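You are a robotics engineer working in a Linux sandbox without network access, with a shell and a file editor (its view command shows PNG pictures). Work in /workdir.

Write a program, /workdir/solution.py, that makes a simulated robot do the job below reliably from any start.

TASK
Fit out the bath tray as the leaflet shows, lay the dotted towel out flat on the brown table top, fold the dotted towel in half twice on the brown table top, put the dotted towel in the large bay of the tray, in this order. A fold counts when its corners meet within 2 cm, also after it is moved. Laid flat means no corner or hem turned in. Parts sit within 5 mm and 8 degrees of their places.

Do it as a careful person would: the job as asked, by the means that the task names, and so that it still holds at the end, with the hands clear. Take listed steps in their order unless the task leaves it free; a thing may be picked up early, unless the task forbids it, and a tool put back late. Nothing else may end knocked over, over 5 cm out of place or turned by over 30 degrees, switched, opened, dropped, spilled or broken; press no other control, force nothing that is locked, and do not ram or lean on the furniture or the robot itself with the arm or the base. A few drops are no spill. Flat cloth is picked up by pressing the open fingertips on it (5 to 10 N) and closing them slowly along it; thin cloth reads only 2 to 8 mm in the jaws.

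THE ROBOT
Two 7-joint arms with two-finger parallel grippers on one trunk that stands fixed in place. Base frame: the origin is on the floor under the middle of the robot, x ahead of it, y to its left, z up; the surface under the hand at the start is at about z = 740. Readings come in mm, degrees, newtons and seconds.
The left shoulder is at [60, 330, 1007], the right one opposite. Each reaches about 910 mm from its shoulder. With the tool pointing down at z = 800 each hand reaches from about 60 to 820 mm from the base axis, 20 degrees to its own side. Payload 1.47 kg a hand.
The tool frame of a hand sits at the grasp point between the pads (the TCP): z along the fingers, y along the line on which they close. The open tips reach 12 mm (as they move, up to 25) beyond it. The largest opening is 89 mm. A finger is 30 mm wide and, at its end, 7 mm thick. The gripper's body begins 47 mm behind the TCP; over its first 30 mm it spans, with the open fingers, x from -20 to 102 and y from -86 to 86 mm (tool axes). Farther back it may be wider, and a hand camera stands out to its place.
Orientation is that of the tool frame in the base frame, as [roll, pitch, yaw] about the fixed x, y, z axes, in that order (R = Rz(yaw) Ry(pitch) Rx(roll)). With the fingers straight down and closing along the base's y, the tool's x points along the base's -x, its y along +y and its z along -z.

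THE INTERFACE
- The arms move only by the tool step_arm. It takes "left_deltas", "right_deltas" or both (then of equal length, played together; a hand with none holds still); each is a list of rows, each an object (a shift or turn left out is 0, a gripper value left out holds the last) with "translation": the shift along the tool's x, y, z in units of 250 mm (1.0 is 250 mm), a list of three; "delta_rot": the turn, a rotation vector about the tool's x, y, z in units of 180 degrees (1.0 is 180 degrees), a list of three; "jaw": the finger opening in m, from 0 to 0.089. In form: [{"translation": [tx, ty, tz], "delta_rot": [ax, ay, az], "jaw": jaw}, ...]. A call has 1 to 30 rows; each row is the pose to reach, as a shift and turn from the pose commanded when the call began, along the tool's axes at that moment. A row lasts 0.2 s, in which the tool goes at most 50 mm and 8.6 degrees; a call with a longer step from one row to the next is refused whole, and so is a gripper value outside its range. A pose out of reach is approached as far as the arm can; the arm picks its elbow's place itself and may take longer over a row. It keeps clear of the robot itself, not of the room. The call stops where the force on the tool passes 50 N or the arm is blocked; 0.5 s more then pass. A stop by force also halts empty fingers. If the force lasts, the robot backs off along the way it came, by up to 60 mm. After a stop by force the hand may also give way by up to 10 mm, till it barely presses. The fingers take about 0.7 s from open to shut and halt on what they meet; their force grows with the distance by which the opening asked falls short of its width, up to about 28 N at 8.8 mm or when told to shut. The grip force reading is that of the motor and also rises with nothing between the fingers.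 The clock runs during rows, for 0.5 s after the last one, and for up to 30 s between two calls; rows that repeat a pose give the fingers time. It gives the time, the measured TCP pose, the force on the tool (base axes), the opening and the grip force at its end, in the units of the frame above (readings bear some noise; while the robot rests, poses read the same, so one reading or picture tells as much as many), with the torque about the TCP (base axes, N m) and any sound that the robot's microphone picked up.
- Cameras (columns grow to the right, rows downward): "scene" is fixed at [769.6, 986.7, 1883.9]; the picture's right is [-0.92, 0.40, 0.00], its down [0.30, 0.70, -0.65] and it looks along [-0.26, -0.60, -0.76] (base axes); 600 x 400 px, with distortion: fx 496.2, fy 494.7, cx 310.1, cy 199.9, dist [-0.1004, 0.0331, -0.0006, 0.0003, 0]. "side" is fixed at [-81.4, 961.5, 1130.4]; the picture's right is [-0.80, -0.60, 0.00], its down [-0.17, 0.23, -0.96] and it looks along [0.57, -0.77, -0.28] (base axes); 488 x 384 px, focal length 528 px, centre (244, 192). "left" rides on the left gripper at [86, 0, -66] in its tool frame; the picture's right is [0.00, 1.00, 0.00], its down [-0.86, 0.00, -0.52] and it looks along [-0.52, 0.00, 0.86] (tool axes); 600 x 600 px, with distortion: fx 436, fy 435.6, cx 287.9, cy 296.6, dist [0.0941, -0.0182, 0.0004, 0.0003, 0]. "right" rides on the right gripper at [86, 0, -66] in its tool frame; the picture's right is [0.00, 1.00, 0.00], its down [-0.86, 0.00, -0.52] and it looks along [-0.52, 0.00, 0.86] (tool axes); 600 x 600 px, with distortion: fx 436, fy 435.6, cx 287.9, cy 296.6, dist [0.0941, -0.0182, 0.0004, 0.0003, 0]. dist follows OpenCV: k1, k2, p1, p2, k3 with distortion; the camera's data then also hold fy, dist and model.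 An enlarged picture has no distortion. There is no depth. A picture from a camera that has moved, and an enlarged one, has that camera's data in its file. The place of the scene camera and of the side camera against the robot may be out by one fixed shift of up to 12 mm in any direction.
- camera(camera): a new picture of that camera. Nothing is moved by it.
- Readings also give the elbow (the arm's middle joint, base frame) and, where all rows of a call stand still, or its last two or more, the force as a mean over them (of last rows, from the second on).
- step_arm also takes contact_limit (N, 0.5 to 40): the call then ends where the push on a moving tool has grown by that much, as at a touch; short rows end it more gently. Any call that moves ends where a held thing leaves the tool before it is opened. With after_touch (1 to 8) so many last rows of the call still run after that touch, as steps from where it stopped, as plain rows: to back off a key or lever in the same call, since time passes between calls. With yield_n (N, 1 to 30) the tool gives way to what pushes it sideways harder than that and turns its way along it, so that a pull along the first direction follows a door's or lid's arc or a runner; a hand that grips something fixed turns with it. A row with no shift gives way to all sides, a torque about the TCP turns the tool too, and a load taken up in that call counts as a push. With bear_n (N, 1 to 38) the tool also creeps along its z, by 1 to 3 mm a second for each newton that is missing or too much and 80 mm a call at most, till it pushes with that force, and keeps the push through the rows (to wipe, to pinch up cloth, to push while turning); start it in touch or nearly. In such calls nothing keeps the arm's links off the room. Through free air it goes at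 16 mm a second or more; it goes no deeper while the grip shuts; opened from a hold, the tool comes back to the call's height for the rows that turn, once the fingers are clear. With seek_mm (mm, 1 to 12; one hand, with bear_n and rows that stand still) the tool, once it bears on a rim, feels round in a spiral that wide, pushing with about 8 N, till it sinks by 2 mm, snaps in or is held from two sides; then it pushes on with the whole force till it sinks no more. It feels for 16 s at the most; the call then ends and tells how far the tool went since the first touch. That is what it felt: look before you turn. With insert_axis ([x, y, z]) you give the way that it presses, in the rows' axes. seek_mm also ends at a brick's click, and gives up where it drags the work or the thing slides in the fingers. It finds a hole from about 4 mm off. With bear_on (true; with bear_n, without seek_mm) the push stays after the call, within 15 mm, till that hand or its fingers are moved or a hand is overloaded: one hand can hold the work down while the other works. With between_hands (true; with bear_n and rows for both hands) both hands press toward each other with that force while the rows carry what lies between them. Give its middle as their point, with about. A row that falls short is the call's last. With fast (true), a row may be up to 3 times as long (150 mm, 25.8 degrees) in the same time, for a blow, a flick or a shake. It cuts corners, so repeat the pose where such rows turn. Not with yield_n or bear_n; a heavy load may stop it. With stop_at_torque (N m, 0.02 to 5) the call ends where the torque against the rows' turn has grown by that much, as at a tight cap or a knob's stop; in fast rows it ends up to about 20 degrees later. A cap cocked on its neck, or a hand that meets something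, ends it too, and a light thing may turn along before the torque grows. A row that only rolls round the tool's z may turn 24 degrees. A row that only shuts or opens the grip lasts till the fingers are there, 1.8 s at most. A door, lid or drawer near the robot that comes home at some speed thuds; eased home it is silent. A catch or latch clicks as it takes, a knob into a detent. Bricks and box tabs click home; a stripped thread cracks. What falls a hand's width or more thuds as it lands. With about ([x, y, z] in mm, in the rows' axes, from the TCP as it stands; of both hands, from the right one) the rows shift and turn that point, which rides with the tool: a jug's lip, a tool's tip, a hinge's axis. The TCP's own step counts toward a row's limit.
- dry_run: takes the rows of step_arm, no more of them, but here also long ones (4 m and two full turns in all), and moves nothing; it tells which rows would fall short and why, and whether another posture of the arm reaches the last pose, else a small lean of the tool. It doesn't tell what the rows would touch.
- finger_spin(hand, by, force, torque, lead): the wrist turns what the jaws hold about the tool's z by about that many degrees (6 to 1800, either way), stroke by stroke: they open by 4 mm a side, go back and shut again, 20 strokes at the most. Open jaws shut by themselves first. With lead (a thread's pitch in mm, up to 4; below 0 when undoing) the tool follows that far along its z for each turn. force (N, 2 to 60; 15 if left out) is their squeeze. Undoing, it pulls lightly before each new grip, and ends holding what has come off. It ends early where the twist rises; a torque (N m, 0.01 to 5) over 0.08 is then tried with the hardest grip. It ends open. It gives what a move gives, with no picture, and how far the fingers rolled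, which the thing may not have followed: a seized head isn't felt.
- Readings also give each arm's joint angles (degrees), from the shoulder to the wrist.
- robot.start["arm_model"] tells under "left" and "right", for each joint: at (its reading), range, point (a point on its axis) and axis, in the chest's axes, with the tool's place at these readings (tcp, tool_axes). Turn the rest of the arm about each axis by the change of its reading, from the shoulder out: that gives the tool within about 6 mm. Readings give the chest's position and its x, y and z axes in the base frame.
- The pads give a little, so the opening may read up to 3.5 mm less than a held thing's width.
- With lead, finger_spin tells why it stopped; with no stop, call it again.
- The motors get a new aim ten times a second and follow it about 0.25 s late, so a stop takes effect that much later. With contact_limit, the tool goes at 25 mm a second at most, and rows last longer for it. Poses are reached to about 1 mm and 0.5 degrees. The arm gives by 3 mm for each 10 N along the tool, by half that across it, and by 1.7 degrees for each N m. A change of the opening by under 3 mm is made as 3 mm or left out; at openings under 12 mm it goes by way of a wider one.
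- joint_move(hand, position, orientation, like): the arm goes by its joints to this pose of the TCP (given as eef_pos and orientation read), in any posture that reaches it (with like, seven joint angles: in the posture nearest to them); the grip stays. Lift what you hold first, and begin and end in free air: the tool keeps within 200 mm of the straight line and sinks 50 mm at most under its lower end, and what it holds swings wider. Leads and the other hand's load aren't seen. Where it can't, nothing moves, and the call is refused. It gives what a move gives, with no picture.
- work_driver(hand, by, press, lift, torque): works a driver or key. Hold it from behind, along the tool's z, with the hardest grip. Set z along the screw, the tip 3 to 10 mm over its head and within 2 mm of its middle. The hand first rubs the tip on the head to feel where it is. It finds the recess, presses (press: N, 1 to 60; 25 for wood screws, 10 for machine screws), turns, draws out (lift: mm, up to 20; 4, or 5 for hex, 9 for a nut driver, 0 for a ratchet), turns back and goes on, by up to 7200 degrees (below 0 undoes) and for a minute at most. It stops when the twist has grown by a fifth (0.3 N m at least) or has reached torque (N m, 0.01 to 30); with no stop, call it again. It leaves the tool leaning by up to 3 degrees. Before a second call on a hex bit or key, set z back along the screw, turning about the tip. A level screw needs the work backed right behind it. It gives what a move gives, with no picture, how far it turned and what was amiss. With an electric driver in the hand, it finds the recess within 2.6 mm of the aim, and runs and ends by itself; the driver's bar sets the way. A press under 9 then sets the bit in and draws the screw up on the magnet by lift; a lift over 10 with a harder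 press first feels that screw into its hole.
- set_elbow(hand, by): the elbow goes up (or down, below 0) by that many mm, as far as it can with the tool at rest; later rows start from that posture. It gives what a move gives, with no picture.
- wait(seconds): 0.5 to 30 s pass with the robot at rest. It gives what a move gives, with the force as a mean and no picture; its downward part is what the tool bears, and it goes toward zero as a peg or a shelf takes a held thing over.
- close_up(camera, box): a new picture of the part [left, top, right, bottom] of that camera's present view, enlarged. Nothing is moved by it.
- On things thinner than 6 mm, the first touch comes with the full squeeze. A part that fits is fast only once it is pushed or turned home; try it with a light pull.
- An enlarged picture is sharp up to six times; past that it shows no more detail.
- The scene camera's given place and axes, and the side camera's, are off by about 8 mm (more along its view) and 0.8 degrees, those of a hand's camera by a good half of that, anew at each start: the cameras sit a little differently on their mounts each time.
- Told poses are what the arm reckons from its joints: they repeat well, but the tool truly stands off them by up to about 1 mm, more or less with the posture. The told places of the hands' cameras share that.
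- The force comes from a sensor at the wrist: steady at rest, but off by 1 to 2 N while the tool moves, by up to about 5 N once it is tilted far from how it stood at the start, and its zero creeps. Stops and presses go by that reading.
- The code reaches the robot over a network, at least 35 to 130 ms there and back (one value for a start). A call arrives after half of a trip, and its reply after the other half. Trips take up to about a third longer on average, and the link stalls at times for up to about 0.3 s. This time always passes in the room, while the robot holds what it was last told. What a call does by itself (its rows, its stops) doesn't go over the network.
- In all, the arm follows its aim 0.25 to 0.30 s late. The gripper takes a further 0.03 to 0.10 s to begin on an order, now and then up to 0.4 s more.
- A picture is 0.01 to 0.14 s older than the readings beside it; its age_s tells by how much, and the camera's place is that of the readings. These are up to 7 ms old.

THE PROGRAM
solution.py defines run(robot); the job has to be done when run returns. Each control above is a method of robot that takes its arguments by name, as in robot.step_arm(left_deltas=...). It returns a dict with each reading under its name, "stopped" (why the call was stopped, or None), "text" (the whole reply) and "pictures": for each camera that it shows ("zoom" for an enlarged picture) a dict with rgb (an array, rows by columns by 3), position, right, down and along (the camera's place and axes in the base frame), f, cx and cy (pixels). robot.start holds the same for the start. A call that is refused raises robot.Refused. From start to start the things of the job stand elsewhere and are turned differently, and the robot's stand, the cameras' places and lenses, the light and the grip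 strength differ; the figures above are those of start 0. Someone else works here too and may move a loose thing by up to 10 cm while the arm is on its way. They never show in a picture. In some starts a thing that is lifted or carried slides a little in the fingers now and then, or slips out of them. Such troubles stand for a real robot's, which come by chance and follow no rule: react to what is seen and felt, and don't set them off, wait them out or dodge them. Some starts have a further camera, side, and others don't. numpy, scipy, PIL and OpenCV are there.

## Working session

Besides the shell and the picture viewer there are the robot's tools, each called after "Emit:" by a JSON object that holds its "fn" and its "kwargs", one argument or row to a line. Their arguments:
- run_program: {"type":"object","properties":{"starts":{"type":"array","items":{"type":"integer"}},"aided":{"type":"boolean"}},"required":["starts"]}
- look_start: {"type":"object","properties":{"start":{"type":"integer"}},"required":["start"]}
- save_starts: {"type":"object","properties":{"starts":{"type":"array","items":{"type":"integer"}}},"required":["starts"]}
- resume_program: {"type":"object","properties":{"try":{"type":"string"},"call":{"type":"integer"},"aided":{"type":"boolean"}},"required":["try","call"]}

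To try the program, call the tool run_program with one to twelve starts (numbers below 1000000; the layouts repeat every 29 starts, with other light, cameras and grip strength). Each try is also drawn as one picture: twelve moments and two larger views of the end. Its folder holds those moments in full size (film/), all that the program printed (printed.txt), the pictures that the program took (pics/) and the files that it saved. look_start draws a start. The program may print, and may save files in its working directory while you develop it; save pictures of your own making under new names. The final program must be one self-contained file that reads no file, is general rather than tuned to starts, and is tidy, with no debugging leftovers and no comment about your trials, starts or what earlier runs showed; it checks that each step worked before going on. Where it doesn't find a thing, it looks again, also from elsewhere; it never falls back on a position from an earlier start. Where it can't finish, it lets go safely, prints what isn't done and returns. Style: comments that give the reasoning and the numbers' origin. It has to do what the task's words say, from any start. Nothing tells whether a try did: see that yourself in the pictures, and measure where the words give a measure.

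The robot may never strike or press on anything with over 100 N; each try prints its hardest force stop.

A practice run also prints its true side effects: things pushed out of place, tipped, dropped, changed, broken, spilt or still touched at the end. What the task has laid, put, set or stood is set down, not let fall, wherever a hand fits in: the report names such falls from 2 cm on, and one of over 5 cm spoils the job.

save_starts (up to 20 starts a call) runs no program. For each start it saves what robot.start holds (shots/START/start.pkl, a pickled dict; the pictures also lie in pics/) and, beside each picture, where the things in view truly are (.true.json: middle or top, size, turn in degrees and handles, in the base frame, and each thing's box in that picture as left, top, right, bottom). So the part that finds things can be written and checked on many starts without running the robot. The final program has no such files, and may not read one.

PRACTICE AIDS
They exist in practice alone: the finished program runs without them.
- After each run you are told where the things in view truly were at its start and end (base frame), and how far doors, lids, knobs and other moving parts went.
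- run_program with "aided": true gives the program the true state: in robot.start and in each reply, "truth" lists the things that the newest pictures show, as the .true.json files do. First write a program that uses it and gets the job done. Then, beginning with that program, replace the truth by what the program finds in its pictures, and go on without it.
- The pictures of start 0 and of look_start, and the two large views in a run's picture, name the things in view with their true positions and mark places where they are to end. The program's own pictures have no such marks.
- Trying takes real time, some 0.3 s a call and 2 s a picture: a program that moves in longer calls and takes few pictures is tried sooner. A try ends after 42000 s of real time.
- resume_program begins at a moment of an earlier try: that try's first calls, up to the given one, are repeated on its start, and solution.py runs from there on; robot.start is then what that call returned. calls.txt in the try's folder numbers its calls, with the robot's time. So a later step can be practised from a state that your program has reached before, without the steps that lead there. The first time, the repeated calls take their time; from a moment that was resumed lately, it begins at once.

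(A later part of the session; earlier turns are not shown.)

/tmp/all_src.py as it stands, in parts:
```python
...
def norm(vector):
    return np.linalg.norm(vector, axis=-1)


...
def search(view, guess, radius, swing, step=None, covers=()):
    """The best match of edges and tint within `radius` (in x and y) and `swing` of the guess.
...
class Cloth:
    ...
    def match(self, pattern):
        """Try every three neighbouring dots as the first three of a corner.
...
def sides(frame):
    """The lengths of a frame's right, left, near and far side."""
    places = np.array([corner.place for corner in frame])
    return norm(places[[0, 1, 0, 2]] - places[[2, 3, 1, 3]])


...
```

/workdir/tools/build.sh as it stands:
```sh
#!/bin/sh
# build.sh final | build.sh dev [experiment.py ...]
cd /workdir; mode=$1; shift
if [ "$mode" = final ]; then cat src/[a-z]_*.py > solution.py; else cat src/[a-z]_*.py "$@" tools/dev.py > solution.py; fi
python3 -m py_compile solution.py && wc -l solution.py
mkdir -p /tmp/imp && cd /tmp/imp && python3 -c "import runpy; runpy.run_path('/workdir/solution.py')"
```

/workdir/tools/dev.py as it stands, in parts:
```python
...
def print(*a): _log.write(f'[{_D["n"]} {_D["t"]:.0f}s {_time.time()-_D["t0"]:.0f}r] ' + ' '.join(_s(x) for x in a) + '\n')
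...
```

```bash
cd /workdir && ls runs/049_start304 && cat runs/049_start304/printed.txt | tail -30; cat exp/r.py; cat tools/dev.py
```

```text
calls.txt
film
film.png
log.txt
pics
printed.txt
solution.py
state.pkl
EXC


# ---- resume experiment helpers
def resumed(robot, run):
    cell = Cell(robot); load_state(cell, f'/workdir/runs/{run}_start{START}/state.pkl'); f = Folder(cell); f.folds = 0
    f.centre = np.array(true('dotted towel')['centre'][:2], float); return cell, f
def peek(cell, tag):
    for cam in ('scene', 'left', 'right'):
        cell.call('camera', camera=cam)
        if true('dotted towel'): break
    print('PEEK', tag, _tw())
def tcorners(): return np.array(true('dotted towel')['own_corners'], float)
def stroke(cell, hand, place, inward, gap, start=60, end=-15, step=12):
    ps = [Pinch(hand, Tip(place, inward), fc, 36) for fc in (1, -1)]
    p = min(ps, key=lambda p: abs(p.pose[3] - cell.pose(hand)[3]) + 1000 * (1 - p.inward @ p.tip.inward)); h = p.pose[3]
    P = lambda d, z: tip_pose(hand, at_height(p.tip.bite(d), TABLE + z), h)
    cell.travel(hand, P(13, 120), 0); cell.look(hand)
    cell.move({hand: [P(start, 20), P(start, gap)]}); cell.move({hand: [P(end, gap)]}, step=step); cell.move({hand: [P(end, 30), P(13, 120)]}); cell.look(hand)
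def _hung(self):
    for h in self.holds: self.cell.look(h)
    self.cell.call('camera', camera='side' if 'side' in _pickle.load(open(f'/workdir/shots/{START}/start.pkl', 'rb'))['pictures'] else 'scene'); print('PEEK hung', _tw())
def closeups(f, places, z=5):
    for p in places: f.cell.look_at('left', at_height(p, TABLE + z), 200, 180, 15)
def calibrate_left(cell):
    keep = dict(cell.things); cell.look('left'); cell.look_from('left', *LOOKOUTS['left'][0]); shapes = [k for k in (DISH, SOAP, GREEN, ORANGE) if true(k)]
    for k in shapes: cell.things[k] = Thing(k, true(k)['centre'], turn(UP * (true(k)['yaw'] + 90)))
    cell.calibrate('left', cell.circle_over('left', cell.things[DISH].centre, 290), shapes); cell.things = keep; print('PEEK mount', str(cell.cameras['left'].mount.round(3).tolist())); save_state(cell)
def pk(cell, tag):
    for cam in ('side', 'scene'):
        try: pic = cell.call('camera', camera=cam)['pictures'][cam]
        except Trouble: continue
        t = true('dotted towel')
        if t:
            d = np.array(t['centre']) - pic['position']; u, v = (pic['f'] * (d @ pic[k]) / (d @ pic['along']) + pic[c] for k, c in (('right', 'cx'), ('down', 'cy'))); r = pic['f'] * ZOOM / norm(d); H, W = pic['rgb'].shape[:2]
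            try: z = cell.call('close_up', camera=cam, box=[int(max(u - r, 0)), int(max(v - r, 0)), int(min(u + r, W)), int(min(v + r, H))])['pictures']['zoom']['rgb']
            except Trouble: continue
            cv2.imwrite(f'z_{tag}_{cam}.png', z[..., ::-1]); return
ZOOM = 220
def old_trail(hand, end, way, drop, heading, base=TABLE, thick=8, extra=60):
    marks = [(drop + extra + 25, drop + 30), (drop * .8 + extra * .6, .8 * drop), (0.42 * drop + extra * .3, 0.38 * drop), (25, thick + 14), (0, thick)]
    return [tip_pose(hand, at_height(end - back * way, base + h), heading) for back, h in marks]
def touch(cell, hand, pose):
    cell.glide({hand: shifted(pose, -4 * UP)}, step=3.5, contact_limit=3)
    p = lifted_to(pose, cell.place(hand)[2] + 0.3 * max(cell.force(hand)[2], 0)); print('PEEK touch', p[2] - tip_length(cell.opening(hand)) - TABLE); return p
def near_heading(cell, hand, point, angle, period=180):
    hs = [in_range(hand, [*at_height(point, TABLE), angle + k, 0, 0]) for k in range(0, 360, period)]
    ok = [p for p in hs if abs(wrist_roll(hand, p)) < 155 and clearance(shifted(p, 25 * UP), 40, cell.obstacles()) > 5] or hs
    return min((p[3] for p in ok), key=lambda h: abs(h - cell.pose(hand)[3]))
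def tug(cell, pts, by):
    line = unit(pts['left'] - pts['right']); P = {}
    for h in SIDE:
        P[h] = tip_pose(h, at_height(pts[h], TABLE), near_heading(cell, h, pts[h], angle_of(line), 90)); cell.travel(h, shifted(P[h], 60 * UP), 0)
    cell.move({h: shifted(P[h], 12 * UP) for h in SIDE})
    P = {h: shifted(touch(cell, h, P[h]), -2 * UP) for h in SIDE}
    cell.move({h: [shifted(P[h], [*line * SIDE[h] * d / 2, z]) for d, z in ((0, 0), (0, 0), (by, 0), (by, 0), (by, 0), (by - 6, 0), (by - 6, 0), (by - 6, 8), (by - 6, 16))] for h in SIDE}, step=9)
    cell.move({h: shifted(cell.pose(h), 70 * UP) for h in SIDE})
def iron(cell, hand, tip, start=52, press=1.8):
    h = near_heading(cell, hand, tip.place, angle_of(tip.inward) + 90); P = tip_pose(hand, at_height(tip.bite(start), TABLE), h)
    cell.travel(hand, shifted(P, 60 * UP), 0); cell.move({hand: shifted(P, 12 * UP)}); P = shifted(touch(cell, hand, P), -press * UP)
    ops = np.r_[0, np.arange(12, 61, 12), 60]
    cell.play({hand: [shifted(P, [*-tip.inward * o / 2, tip_length(o) - tip_length(0)]) for o in ops]}, ops)
    cell.move({hand: shifted(cell.pose(hand), 110 * UP)}); cell.look(hand)
def pats(cell, spots, height):
    ways = {h: [tip_pose(h, at_height(p, height + z), cell.pose(h)[3]) for p in ps for z in (35, 8, 0, 0, 35)] for h, ps in spots.items()}
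    cell.move(ways, opening=0)
def pin_stroke(cell, hand, tip, pin, press=0.4):
    o = OTHER[hand]; P = {}
    for h, pt in ((o, pin), (hand, tip.bite(55))):
        P[h] = tip_pose(h, at_height(pt, TABLE), near_heading(cell, h, pt, angle_of(tip.inward) + 90)); cell.travel(h, shifted(P[h], 60 * UP), 0)
    cell.move({h: shifted(P[h], 12 * UP) for h in SIDE})
    P = {h: touch(cell, h, P[h]) for h in SIDE}; cell.look(hand)
    for out in (25, 40, 70):
        cell.move({o: [shifted(P[o], -3.5 * UP)], hand: [shifted(P[hand], [*-tip.inward * out, -press])]}, step=7); cell.look(hand)
    cell.move({h: shifted(cell.pose(h), 70 * UP) for h in SIDE}); cell.look(hand); peek(cell, 'stroked')

# ---- development logging (never part of the final file)
import os as _os, sys as _sys, time as _time, pickle as _pickle, traceback as _tb
START = int(_os.getcwd().split('start')[-1].split('_')[0]) if 'start' in _os.getcwd() else 0
_log = open('log.txt', 'w', buffering=1); _D = dict(n=0, truth=None, t0=_time.time(), t=0, views=0, cell=None)
np.set_printoptions(precision=1, suppress=True, linewidth=250)
_NAMES = {'bottle stand': STAND, 'blue soap dish': DISH, 'yuzu soap': SOAP, 'small body wash bottle': GREEN, 'small conditioner bottle': PLAIN, 'small shampoo bottle': ORANGE, 'cypress bath tray': TRAY}
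def _s(a):
    if isinstance(a, Thing): return f'<{a.shape.name} {_s(a.centre)} y{a.yaw:.1f} t{np.degrees(np.arccos(np.clip(a.axes[2,2],-1,1))):.1f} s{a.score:.2f}>'
    if isinstance(a, (Solid, Bottle)): return a.name
    if isinstance(a, Tip): return f'<{"pt" if a.hems is None else "C" + "-+"[int(np.linalg.det(a.hems) > 0)]} {a.place[0]:.0f},{a.place[1]:.0f} a{angle_of(a.inward):.0f} s{a.score:.2f} f{a.free:.1f}>'
    if isinstance(a, Pinch): return f'{a.hand}:[{_s(a.tip)},{a.facing:.0f}] {a.opening:.0f}'
    if isinstance(a, Scoop): return f'{a.hand}:S[{_s(a.tip)},{a.facing:.0f}] l{a.lean} b{a.bite:.0f}'
    if isinstance(a, View): return f'view{a.number}'
    if isinstance(a, np.ndarray): return f'array{a.shape}' if a.size > 24 else _s(a.tolist())
    if isinstance(a, (list, tuple)): return '[' + ','.join(_s(x) for x in a) + ']'
    if isinstance(a, dict): return '{' + ','.join(f'{_s(k)}:{_s(v)}' for k, v in a.items()) + '}'
    if isinstance(a, (float, np.floating)): return f'{a:.1f}'
    return str(a)[:300] if not isinstance(a, str) else a
def print(*a): _log.write(f'[{_D["n"]} {_D["t"]:.0f}s {_time.time()-_D["t0"]:.0f}r] ' + ' '.join(_s(x) for x in a) + '\n')
def true(name):
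    for t in _D['truth'] or ():
        if t['name'] == name or _NAMES.get(t['name']) is name: return t
def _tr(shape):
    t = true(shape)
    return f"true{_s(t['centre'])} y{t['yaw']+90} t{t['tilt']}" if t else ''
def _wrap(owner, name, after=None, quiet=False):
    f = getattr(owner, name)
    def g(self, *a, **k):
        if not quiet: print('>', name, *a, *([k] if k else []))
        r = f(self, *a, **k)
        if after: after(self, r, *a, **k)
        return r
    setattr(owner, name, g)
def _called(self, r, control, **k):
    _D['n'] += 1; _D['t'] = r.get('time_s', _D['t']); _D['cell'] = self
    if r.get('truth'): _D['truth'] = r['truth']
    if _time.time() - _D['t0'] > globals().get('LIMIT', 900): raise RuntimeError('dev time limit')
    if control != 'camera':
        hs = [h for h in SIDE if h + '_deltas' in k or k.get('hand') == h]
        print('  .', control[:5], *[f"{h[0]}{len(k.get(h+'_deltas',[]))} {_s(self.pose(h))} F{_s(self.force(h))} w{self.opening(h)} g{self.readings[h+'_finger_force']:.0f} q{[round(v) for v in self.readings[h+'_joint angles']]}".replace(', ', ',') for h in hs])
        for h in getattr(self, 'loads', ()):
            t = true(self.loads[h].shape)
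            if t: print('  . load off', (np.array(t['centre']) - self.load_at(h, self.pose(h)).centre) @ self.axes(h), 'tilt', t['tilt'])
    if r.get('stopped'): print('  . stopped:', r['stopped'][:90])
    if 'seek_mm' in k: print('  seek:', r['text'][-260:].replace(chr(10), ' '))
def _looked(self, v, hand):
    v.number = _D['views']; _D['views'] += 1
    _os.makedirs('views', exist_ok=True)
    pic = dict(v.picture); pic['rgb'] = cv2.imencode('.png', pic['rgb'])[1]
    _pickle.dump(dict(pic=pic, hand=hand, pos=self.place(hand), rot=self.axes(hand), w=self.opening(hand), mount=v.camera.mount, tones=v.camera.table_tones, truth=_D['truth'], n=_D['n'],
                      things={k.name: (t.centre, t.axes) for k, t in self.things.items()}, loads={h: (t.shape.name, t.centre, t.axes) for h, t in self.loads.items()}), open(f'views/{v.number}.pkl', 'wb'))
    print('  look', hand, v)
def save_state(cell):
    _pickle.dump(dict(cams={h: (c.mount, c.table_tones) for h, c in cell.cameras.items()}, things={k.name: (t.centre, t.axes) for k, t in cell.things.items()}, leaflet=cell.leaflet, heap=cell.heap, edge=cell.table_edge), open('state.pkl', 'wb'))
def load_state(cell, f):
    s = _pickle.load(open(f, 'rb')); by = {k.name: k for k in _NAMES.values()}
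    for h, (m, t) in s['cams'].items(): cell.cameras[h].mount, cell.cameras[h].table_tones = m, t
    cell.things = {by[n]: Thing(by[n], *v) for n, v in s['things'].items()}; cell.leaflet, cell.heap, cell.table_edge = s['leaflet'], s['heap'], s['edge']
_wrap(Arms, 'call', _called, True); _wrap(Cell, 'look', _looked, True)
_wrap(Cell, 'recheck', lambda s, r, v, k: print('  recheck', r, s.things[k], _tr(k)), True)
_wrap(Cell, 'matches', lambda s, r, v, k, rests: print('  matches', k, r[:4], _tr(k)), True)
_wrap(Cell, 'examine', lambda s, r, k, p: print('  examined', k, s.things.get(k), _tr(k)))
_wrap(Cell, 'survey', lambda s, r: (save_state(s), print('surveyed', {h: c.mount for h, c in s.cameras.items()}, 'edge', s.table_edge, 'leaflet', s.leaflet[[0, 29], :2], *[f'\n      {_s(t)} {_tr(k)}' for k, t in s.things.items()])))
for _n in ('pick', 'set_down', 'insert', 'plan_tipping', 'recover'): _wrap(Fitter, _n)
_wrap(Fitter, 'lower', lambda s, r, *a: print('  lowered to', r), True)
_wrap(Fitter, 'fit_out', lambda s, r: (save_state(s.cell), print('FITTED')), True)
_wrap(Fitter, 'is_seated', lambda s, r, step: print('SEATED' if r else 'NOT SEATED', s.seat(*step), _tr(step[0])), True)
_confirm = confirm
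def confirm(view, guess, radius, covers=(), freedom=RESTING, least=0.6):
    t = _confirm(view, guess, radius, covers, freedom, least)
    if freedom is not RESTING or least in (0.1, 0.4): print('  confirm', view, t, 'shift', t.centre - guess.centre, _tr(t.shape))
    return t
def _tw():
    t = true('dotted towel'); return f"{_s(np.array(t['own_corners']).astype(int))} open {t['lies_open']} top {t.get('top_z')} " + str({k: v for k, v in t.items() if k not in ('name', 'centre', 'corners', 'own_corners', 'lies_open', 'top_z', 'box')} or '') if t else ''
_wrap(Folder, 'overview', lambda s, r, *a: print('TOP', r.plan.view, f'area {r.area / LONG / SHORT:.3f}', _tw(), 'frame', np.array([t.place for t in r.frame()]).round().astype(int), 'sides', sides(r.frame()).round().astype(int), 'blunt', [round(t.missing) for t in r.frame()], 'tips', r.tips()[:4]), True)
_wrap(Folder, 'close_on', lambda s, r, p: print('PINCHED', {p.hand: s.cell.opening(p.hand)}))
_wrap(Folder, 'stretch', lambda s, r: print('STRETCHED', r, {h: s.cell.opening(h) for h in s.holds}), True)
_wrap(Folder, 'find_room', lambda s, r: (save_state(s.cell), print('ROOM', r, r - [s.cell.table_edge + SHORT, s.cell.things[TRAY].centre[1] + 143])), True)
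for _n in ('shake_out', 'take', 'take_by_faces', 'withdraw', 'let_go', 'recover', 'spread', 'smooth', 'iron', 'slide', 'draw_out', 'lay_open', 'fold', 'fold_again', 'unfold', 'stow', 'swivel', 'inspect'): _wrap(Folder, _n)
#HOOKS
_run = run
def run(robot):
    _D['truth'] = robot.start.get('truth')
    try: _run(robot)
    except Exception: print(_tb.format_exc()); _sys.stdout.write('EXC\n')
    print('END')
```

```bash
cd /workdir && tail -30 runs/049_start304/log.txt | cut -c1-260
```

```text
  File "solution.py", line 2681, in stow
    cloth = self.overview(340, top)
  File "solution.py", line 2925, in g
    r = f(self, *a, **k)
  File "solution.py", line 1930, in overview
    cell.park(OTHER[hand])
    ~~~~~~~~~^^^^^^^^^^^^^
  File "solution.py", line 916, in park
    self.travel(hand, np.array([*place, heading, 0, 0]), OPEN)
    ~~~~~~~~~~~^^^^^^^^^^^^^^^^^^^^^^^^^^^^^^^^^^^^^^^^^^^^^^^
  File "solution.py", line 906, in travel
    self.move({hand: best[1]}, opening=opening)
    ~~~~~~~~~^^^^^^^^^^^^^^^^^^^^^^^^^^^^^^^^^^
  File "solution.py", line 216, in move
    stopped = self.glide(ways, **options)
  File "solution.py", line 212, in glide
    return self.play(paths, [opening] * len(ticks), **options)
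           ~~~~~~~~~^^^^^^^^^^^^^^^^^^^^^^^^^^^^^^^^^^^^^^^^^^
  File "solution.py", line 193, in play
    stopped = self.call('step_arm', **rows, **options)['stopped']
              ~~~~~~~~~^^^^^^^^^^^^^^^^^^^^^^^^^^^^^^^
  File "solution.py", line 2926, in g
    if after: after(self, r, *a, **k)
              ~~~~~^^^^^^^^^^^^^^^^^^
  File "solution.py", line 2932, in _called
    if _time.time() - _D['t0'] > globals().get('LIMIT', 900): raise RuntimeError('dev time limit')
                                                              ^^^^^^^^^^^^^^^^^^^^^^^^^^^^^^^^^^^^
RuntimeError: dev time limit

[1 848s 1376r] END
```

```bash
cd /workdir && python3 - <<'E'
s=open('tools/dev.py').read()
s=s.replace("    _D['truth'] = robot.start.get('truth')\n","    _D['truth'] = robot.start.get('truth'); _D['t0'] = _time.time()\n")
open('tools/dev.py','w').write(s)
E
sh tools/build.sh dev exp/r.py exp/w1.py && python3 -c "import ast;ast.parse(open('solution.py').read());print('ok')"
```

```text
2981 solution.py
ok
```

Emit:
{"fn": "resume_program", "kwargs": {
  "try": "048_start304",
  "call": 382,
  "aided": true
}}

```text
start 304: the program ran to its end; ended at 925 s after 32 calls; force stops 0; side effects: none; picture: runs/050_start304/film.png
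truly, at the start (base frame, mm): bottle stand middle [423.0, 249.0, 765.0], turned -146.0 degrees; small shampoo bottle middle [602.0, 292.0, 785.0], turned -131.0 degrees; small conditioner bottle middle [706.0, 352.0, 785.0], turned 52.0 degrees; small body wash bottle middle [535.0, 245.0, 785.0], turned 42.0 degrees; blue soap dish middle [464.0, 437.0, 765.0], turned -133.0 degrees; yuzu soap middle [547.0, 156.0, 753.0], turned 16.0 degrees; dotted towel middle [502.0, 14.0, 760.0], its own corners [[527.0, 22.0, 741.0], [618.0, -38.0, 748.0], [395.0, 24.0, 756.0], [334.0, 52.0, 741.0]], 24% lying open; brown table top top [640.0, -50.0, 740.0], turned -90.0 degrees; large bay of the tray top [475.0, -380.0, 746.0], turned -90.0 degrees; cypress bath tray middle [475.0, -350.0, 761.0], turned -90.0 degrees
truly, at the end (base frame, mm): bottle stand middle [521.0, -242.0, 771.0], turned 90.0 degrees; small shampoo bottle middle [569.0, -243.0, 791.0], turned -140.0 degrees; small conditioner bottle middle [520.0, -243.0, 791.0], turned 40.0 degrees; small body wash bottle middle [474.0, -242.0, 791.0], turned 26.0 degrees; blue soap dish middle [396.0, -241.0, 771.0], turned -90.0 degrees; yuzu soap middle [397.0, -242.0, 801.0], turned -91.0 degrees; dotted towel middle [481.0, -375.0, 751.0], its own corners [[379.0, -450.0, 756.0], [403.0, -458.0, 758.0], [383.0, -457.0, 747.0], [382.0, -450.0, 749.0]], 25% lying open; brown table top top [640.0, -50.0, 740.0], turned -90.0 degrees; large bay of the tray top [475.0, -380.0, 746.0], turned -90.0 degrees; cypress bath tray middle [475.0, -350.0, 761.0], turned -90.0 degrees
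```

```bash
cd /workdir && grep -v '  \. ' runs/050_start304/log.txt | cut -c1-300
```

```text
[0 0s 0r] ROOM [642.4,53.0] [27.0,260.1]
[0 0s 0r] > stow
[3 853s 6r]   look left view0
[3 853s 6r] TOP view0 area 0.261 [[524,55,748],[512,58,754],[516,52,741],[519,51,742]] open 0.26 top 761.0  frame [[320,-111],[315,49],[520,-107],[523,59]] sides [200,208,160,166] blunt [1,2,1,3] tips [<pt 523,-107 a138 s0.20 f1.0>,<pt 313,51 a-41 s0.19 f1.0>,<pt 321,-113 a51 s0.19 f1.0>,<pt 523,55 
[3 853s 6r] > take_by_faces [<pt 315,49 a-45 s1.00 f1.0>] [right:S[<pt 265,-31 a2 s1.00 f1.0>,-1] l45 b26] 747.6
[3 853s 6r] > slide {right:<pt 365,-29 a2 s1.00 f1.0>} {right:[[-55.9,0.0]]} 747.6 0
[11 876s 33r]   look right view1
[13 883s 52r] > take
[14 883s 53r]   look right view2
[14 883s 53r] PEEK shut w 10.2
[18 888s 74r]   look right view3
[18 888s 74r] PEEK regrip 0 45 0 w 10.9
[18 888s 74r] PEEK after [[467,55,748],[449,59,751],[460,52,741],[463,51,742]] gap 18.7 xy 18.4
[22 898s 110r]   look right view4
[22 898s 110r] PEEK regrip 0 22 0 w 9.0
[22 898s 110r] PEEK after [[461,51,749],[440,56,751],[455,50,741],[457,49,742]] gap 21.7 xy 21.6
[26 904s 143r]   look right view5
[26 904s 143r] PEEK regrip 12 45 0 w 4.5
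[26 904s 143r] PEEK after [[467,50,749],[443,56,751],[461,49,741],[463,48,741]] gap 24.8 xy 24.7
[32 925s 230r]   look right view6
[32 925s 231r] TOP view6 area 0.251 [[379,-450,756],[403,-458,758],[383,-457,747],[382,-450,749]] open 0.25 top 770.0  frame [[380,-458],[379,-299],[587,-447],[579,-291]] sides [207,200,159,156] blunt [7,3,1,4] tips [<C- 590,-450 a136 s0.87 f1.0>,<pt 377,-297 a-43 s0.20 f1.0>,<pt 378,-450 a43 s0.19 
[32 925s 231r] PEEK end [[379,-450,756],[403,-458,758],[383,-457,747],[382,-450,749]] gap 25.4 xy 25.3
[32 925s 231r] END
```

```bash
cd /workdir && cat tools/mv.py | head -30; RUN=050 python3 tools/mv.py 3 480 304:1 304:2 304:3 304:4 304:5 304:6
```

```text
#!/usr/bin/env python3
"""mv.py cols w run:view ...  raw views from several runs, with true corners marked"""
exec(open('/workdir/tools/vload.py').read())
ims=[]
for a in sys.argv[3:]:
    r,n=a.split(':'); r=r if '_' in r else os.environ.get('RUN','047')+'_start'+r
    v=view_of(r,int(n)); im=v.rgb.astype(np.uint8).copy()
    t=v.raw.get('dotted towel')
    if t and not os.environ.get('NOMARK'):
        for k,p in enumerate(v.project(np.array(t['own_corners'],float))):
            if abs(p).max()<2000: cv2.circle(im,tuple(int(x) for x in p),7,[(255,0,0),(0,200,0),(255,0,255),(255,160,0)][k],2)
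    cv2.putText(im,a,(5,22),0,.8,(0,255,0),2); ims.append(im)
tile(ims,int(sys.argv[1]),'/tmp/v/a.png',int(sys.argv[2]))
```

View /tmp/v/a.png

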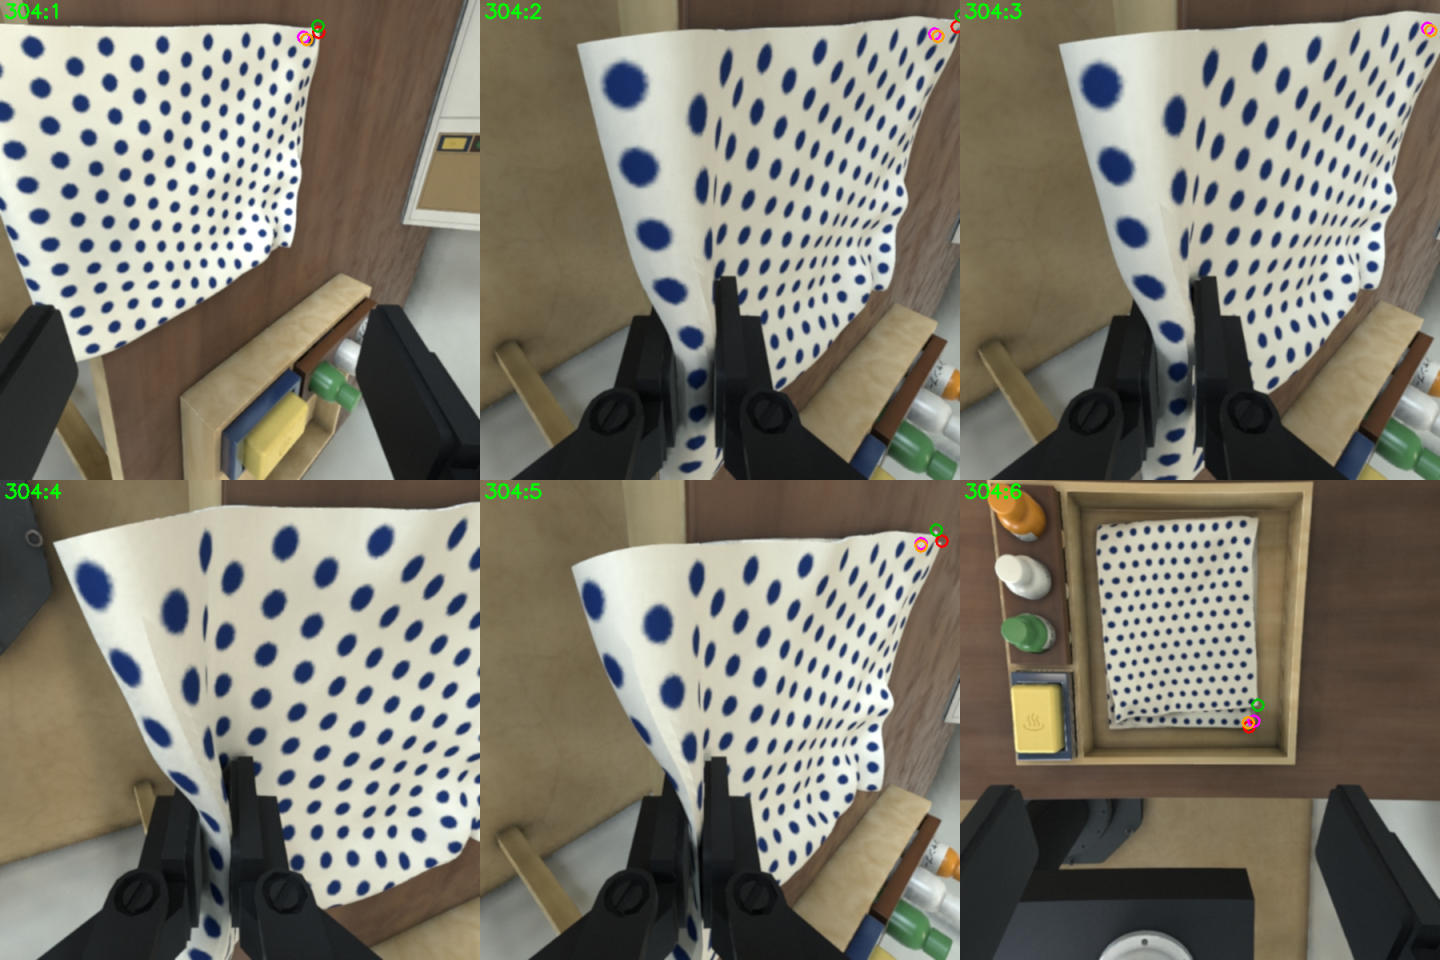

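```bash
cd /workdir && cat > tools/stag.py <<'E'
#!/usr/bin/env python3
"""stag.py glob...  corner stack in packet coordinates (u: spine->hem, v: crease->hem), bottom first"""
import sys,re,glob,numpy as np
np.set_printoptions(linewidth=200)
for g in sys.argv[1:]:
  for d in sorted(glob.glob('/workdir/runs/'+g)):
    step=None; order=None; out=[]; lines=open(d+'/log.txt').read().split('\n'); w=''
    for i,l in enumerate(lines):
        m=re.match(r'\[(\d+) .*?\] > (stow|inspect|fold_again|fold|unfold|spread|smooth)\b',l)
        if m: step=m[2]
        if step=='stow' and '> take ' in l+' ' and l.rstrip().endswith('take'):
            w=re.search(r' w([\d.]+)',lines[i-1]); w=w[1] if w else ''
        if '] TOP ' in l and step in('stow','inspect'):
            m=re.search(r'area \S+ (\[\[.*?\]\]) open.*frame (\[\[.*?\]\]) sides',l)
            if not m: continue
            c=np.array(eval(m[1]),float); fr=np.array(eval(m[2]),float)
            if np.linalg.norm(c[:,None]-c,axis=-1).max()>70: out.append(f'   {step} mess w{w}'); order=None; continue
            k=np.linalg.norm(fr-c[:,:2].mean(0),axis=1).argmin(); e=[fr[k]-fr[k^1],fr[k]-fr[k^2]]; e.sort(key=lambda v:-np.linalg.norm(v)); e=np.array([v/np.linalg.norm(v) for v in e])
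            if order is None:
                order=np.argsort(c[:,2],kind='stable')
            cc=c[order]; rel=np.c_[(cc[:,:2]-cc[0,:2])@e.T,cc[:,2]-cc[:,2].min()]
            out.append(f"   {l.split(' ')[0][1:]:>4} {step:7s} "+' '.join(f'c{o}({a:3.0f},{b:3.0f},^{z:2.0f})' for o,(a,b,z) in zip(order,rel))+f' gap {np.linalg.norm(c[:,None]-c,axis=-1).max():.0f}'+(f' w{w}' if step=='inspect' else ''))
            if step=='inspect': order=None
    if out: print(d.split('/')[-1]); print('\n'.join(out))
E
python3 tools/stag.py '048*' '047*'
```

```text
048_start296
    384 stow    c0(  0,  0,^ 0) c1(  2,  1,^ 2) c2(  7,-10,^ 4) c3( -5, -2,^ 9) gap 15
    393 stow    c0(  0,  0,^ 0) c1(  2,  1,^ 2) c2(  7, -7,^ 3) c3( -4, -2,^ 7) gap 13
    412 inspect c0(  0,  0,^ 0) c1(  8, -6,^ 1) c2( 10,-12,^ 2) c3(  2,-14,^13) gap 19 w7.2
048_start297
    403 stow    c0(  0,  0,^ 0) c1(  0,  4,^ 4) c2(  6, -4,^ 9) c3(-11, -0,^ 9) gap 17
    413 stow    c0(  0,  0,^ 0) c1( -2,  4,^ 2) c2(  6, -5,^ 7) c3(-11, -1,^ 8) gap 17
    432 inspect c0(  0,  0,^ 0) c1(  8, -9,^ 2) c2( 12, -9,^ 8) c3( -2,-13,^12) gap 18 w4.7
048_start298
    369 stow    c3(  0,  0,^ 0) c2(  1, -0,^ 2) c1(  6, -2,^ 4) c0( -1,-10,^ 8) gap 13
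    378 stow    c3(  0,  0,^ 0) c2(  1,  0,^ 1) c1(  7, -2,^ 3) c0( -0,-10,^ 7) gap 12
    397 inspect c3(  0,  0,^ 0) c2(  5, -4,^ 3) c1( 10, -4,^ 4) c0(  5, -9,^ 8) gap 13 w4.8
048_start302
    318 stow    c0(  0,  0,^ 0) c1( -3,  4,^ 1) c2(  3, -3,^10) c3( -5, -5,^19) gap 20
    327 stow    c0(  0,  0,^ 0) c1( -3,  3,^ 1) c2(  3, -3,^11) c3( -5, -7,^20) gap 22
    346 inspect c0(  0,  0,^ 0) c1(  5, -7,^ 0) c2(  9,-10,^ 7) c3(  2,-18,^19) gap 26 w5.1
048_start304
    370 stow    c2(  0,  0,^ 0) c3(  3, -1,^ 1) c0(  7,  3,^ 7) c1( -5,  5,^13) gap 16
    379 stow    c2(  0,  0,^ 0) c3(  3, -1,^ 1) c0(  8,  3,^ 7) c1( -4,  6,^13) gap 16
   inspect mess w10.2
048_start310
    856 stow    c3(  0,  0,^ 0) c2( -0,  5,^ 5) c1(-12,  9,^ 7) c0(-15, 10,^15) gap 23
048_start316
    343 stow    c0(  0,  0,^ 0) c2( 15,  3,^ 0) c1(  2,  4,^ 1) c3( 25, -1,^ 1) gap 25
    353 stow    c0(  0,  0,^ 0) c2( 14,  4,^ 0) c1(  2,  4,^ 1) c3( 25, -1,^ 1) gap 25
   inspect mess w10.4
    731 stow    c0(  0,  0,^ 0) c1(  0,  1,^ 7) c2( 11, -8,^ 7) c3( -2,-14,^20) gap 24
    740 stow    c0(  0,  0,^ 0) c1(  0,  1,^ 7) c2( 11, -8,^ 6) c3( -3,-14,^20) gap 24
048_start320
    340 stow    c0(  0,  0,^ 0) c1(  1,  5,^ 1) c2(  3, -4,^ 7) c3(-14,  9,^16) gap 23
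    349 stow    c0(  0,  0,^ 0) c1(  2,  5,^ 1) c2(  4, -3,^ 5) c3(-12,  7,^15) gap 21
   inspect mess w9.6
047_start270
    785 stow    c2(  0,  0,^ 0) c3( 14, -1,^ 9) c0( 19, -6,^15) c1( 11, -2,^15) gap 25
    794 stow    c2(  0,  0,^ 0) c3( 14, -2,^ 9) c0( 19, -7,^14) c1( 12, -3,^15) gap 24
   inspect mess w10.4
   inspect mess w10.4
   inspect mess w10.4
047_start271
    637 stow    c2(  0,  0,^ 0) c3(-19, -3,^10) c0(-21,-39,^20) c1(-33,  2,^27) gap 48
    647 stow    c2(  0,  0,^ 0) c3(-18, -3,^ 8) c0(-16,-34,^16) c1(-32,  1,^25) gap 41
    668 inspect c2(  0,  0,^ 4) c3(-17, -4,^ 4) c0(-21,-17,^ 5) c1(-58, 13,^ 0) gap 61 w3.5
047_start272
   stow mess w
   stow mess w
   stow mess w
   inspect mess w8.1
047_start288
   stow mess w
   stow mess w
   stow mess w
   inspect mess w6.4
```

```bash
cd /workdir && cat > tools/tipz.py <<'E'
#!/usr/bin/env python3
"""tipz.py glob...  corners by their role in the flat towel, at each later overview"""
import sys,re,glob,numpy as np
for g in sys.argv[1:]:
  for d in sorted(glob.glob('/workdir/runs/'+g)):
    step=None; last=None; role=None; print(d.split('/')[-1])
    for l in open(d+'/log.txt'):
        m=re.match(r'\[(\d+) .*?\] > (stow|inspect|fold_again|fold|unfold|spread|smooth)\b',l)
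        if m:
            step=m[2]
            if step=='fold' and last:
                c,fr,n,bl=last; role=[int(np.linalg.norm(c[:,:2]-p,axis=1).argmin()) for p in fr]
                print(f'  {n:>4} flat ',' '.join(f'{r}=c{k}^{c[k,2]-741:.0f}' for r,k in zip(('NR','NL','FR','FL'),role)),'blunt',bl)
        if '] TOP ' in l:
            m=re.search(r'area \S+ (\[\[.*?\]\]) open.*frame (\[\[.*?\]\]) sides.*blunt (\[.*?\])',l)
            if not m: continue
            c=np.array(eval(m[1]),float); last=c,np.array(eval(m[2]),float),l.split(' ')[0][1:],m[3]
            if step=='fold_again' and role:
                NR,NL,FR,FL=c[role]; f=lambda v:'(%3.0f,%3.0f)'%tuple(v[:2])
                print(f'  {last[2]:>4} strip R top-bottom {f(NR-FR)} z {NR[2]-741:.0f},{FR[2]-741:.0f}  L {f(NL-FL)} z {NL[2]-741:.0f},{FL[2]-741:.0f}')
            if step=='stow' and role:
                NR,NL,FR,FL=c[role]; f=lambda v:'(%3.0f,%3.0f,^%2.0f)'%tuple(v-[*FL[:2],741])
                print(f'  {last[2]:>4} packet FL^{FL[2]-741:.0f} NL{f(NL)} NR{f(NR)} FR{f(FR)}'); role=None
E
python3 tools/tipz.py '048*'
```

```text
048_start296
   316 flat  NR=c2^3 NL=c1^0 FR=c3^10 FL=c0^9 blunt [0,1,4,2]
   344 strip R top-bottom ( -5, -1) z 9,6  L ( -1,  5) z 7,0
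   384 packet FL^0 NL( -1,  2,^ 2) NR( 10,  7,^ 4) FR(  2, -5,^ 9)
048_start297
   337 flat  NR=c2^10 NL=c1^6 FR=c3^15 FL=c0^0 blunt [2,7,7,3]
   365 strip R top-bottom ( -4, -4) z 18,9  L ( -2,  2) z 8,0
   403 packet FL^0 NL( -4,  0,^ 4) NR(  4,  6,^ 9) FR(  0,-11,^ 9)
048_start298
   304 flat  NR=c1^5 NL=c2^0 FR=c0^5 FL=c3^0 blunt [0,1,5,4]
   332 strip R top-bottom ( -8, -2) z 2,0  L (  0,  3) z 2,0
   369 packet FL^0 NL(  0,  1,^ 2) NR(  2,  6,^ 4) FR( 10,  0,^ 8)
048_start300
  1046 flat  NR=c1^-12 NL=c2^-10 FR=c0^0 FL=c3^5 blunt [9,3,2,5]
  1075 strip R top-bottom (  9,  5) z 2,0  L (-10,-12) z 5,0
  1097 strip R top-bottom (  8,  0) z -1,-10  L (-11,-11) z 5,0
  1113 strip R top-bottom (  8,  0) z -1,-10  L (-11,-11) z 5,0
048_start302
   254 flat  NR=c2^3 NL=c1^0 FR=c3^10 FL=c0^4 blunt [1,4,3,3]
   281 strip R top-bottom ( -8,  3) z 9,6  L (  0,  1) z 1,0
   318 packet FL^0 NL( -4, -3,^ 1) NR(  3,  3,^10) FR(  5, -5,^19)
048_start304
   304 flat  NR=c0^6 NL=c3^11 FR=c1^10 FL=c2^1 blunt [1,6,2,5]
   332 strip R top-bottom ( -3, -2) z 8,6  L (  3,  3) z 5,0
   370 packet FL^0 NL(  1,  3,^ 1) NR( -3,  7,^ 7) FR( -5, -5,^13)
048_start305
   251 flat  NR=c0^0 NL=c3^5 FR=c1^0 FL=c2^4 blunt [0,4,3,5]
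   279 strip R top-bottom (  1, -5) z 0,0  L (  9,-11) z 14,0
048_start307
   252 flat  NR=c0^0 NL=c3^8 FR=c1^3 FL=c2^0 blunt [0,5,6,4]
   280 strip R top-bottom ( -5,  2) z 3,2  L ( 10, -5) z 13,0
   489 flat  NR=c1^6 NL=c2^0 FR=c0^0 FL=c3^6 blunt [5,4,2,0]
   517 strip R top-bottom (  1, 15) z 9,3  L (  6,  3) z 8,0
048_start310
   658 flat  NR=c0^4 NL=c3^0 FR=c1^0 FL=c2^3 blunt [1,5,5,0]
   686 strip R top-bottom ( 18,-11) z 7,10  L (  9, -7) z 2,0
   708 strip R top-bottom ( 18, -9) z 12,5  L (  9, -7) z 3,0
   770 flat  NR=c1^15 NL=c2^0 FR=c0^4 FL=c3^9 blunt [0,0,3,2]
   798 flat  NR=c1^8 NL=c2^-12 FR=c0^1 FL=c3^10 blunt [3,4,2,1]
   818 strip R top-bottom (  1,  2) z 13,0  L ( -6,  0) z 6,0
   856 packet FL^0 NL( -5,  0,^ 5) NR( -9,-12,^ 7) FR(-10,-15,^15)
048_start311
   644 flat  NR=c0^14 NL=c3^17 FR=c1^13 FL=c2^6 blunt [0,4,4,3]
   672 strip R top-bottom (  7,  4) z 23,0  L ( 15,-10) z 17,0
048_start316
   278 flat  NR=c2^0 NL=c1^2 FR=c3^0 FL=c0^0 blunt [0,3,0,3]
   306 strip R top-bottom (  1,  2) z 5,0  L ( -1,  3) z 6,0
   343 packet FL^0 NL( -4,  2,^ 1) NR( -5, 14,^ 0) FR( -2, 25,^ 1)
   664 flat  NR=c2^0 NL=c1^4 FR=c3^18 FL=c0^2 blunt [1,4,6,3]
   693 strip R top-bottom ( -4,  2) z 3,0  L ( -1,  1) z 6,0
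   731 packet FL^0 NL( -1,  0,^ 7) NR(  9, 11,^ 7) FR( 14, -2,^20)
048_start320
   272 flat  NR=c2^6 NL=c1^1 FR=c3^6 FL=c0^3 blunt [0,1,6,6]
   300 strip R top-bottom ( -3, -5) z 13,9  L ( -5,  2) z 1,0
   340 packet FL^0 NL( -5,  1,^ 1) NR(  4,  3,^ 7) FR( -9,-14,^16)
```

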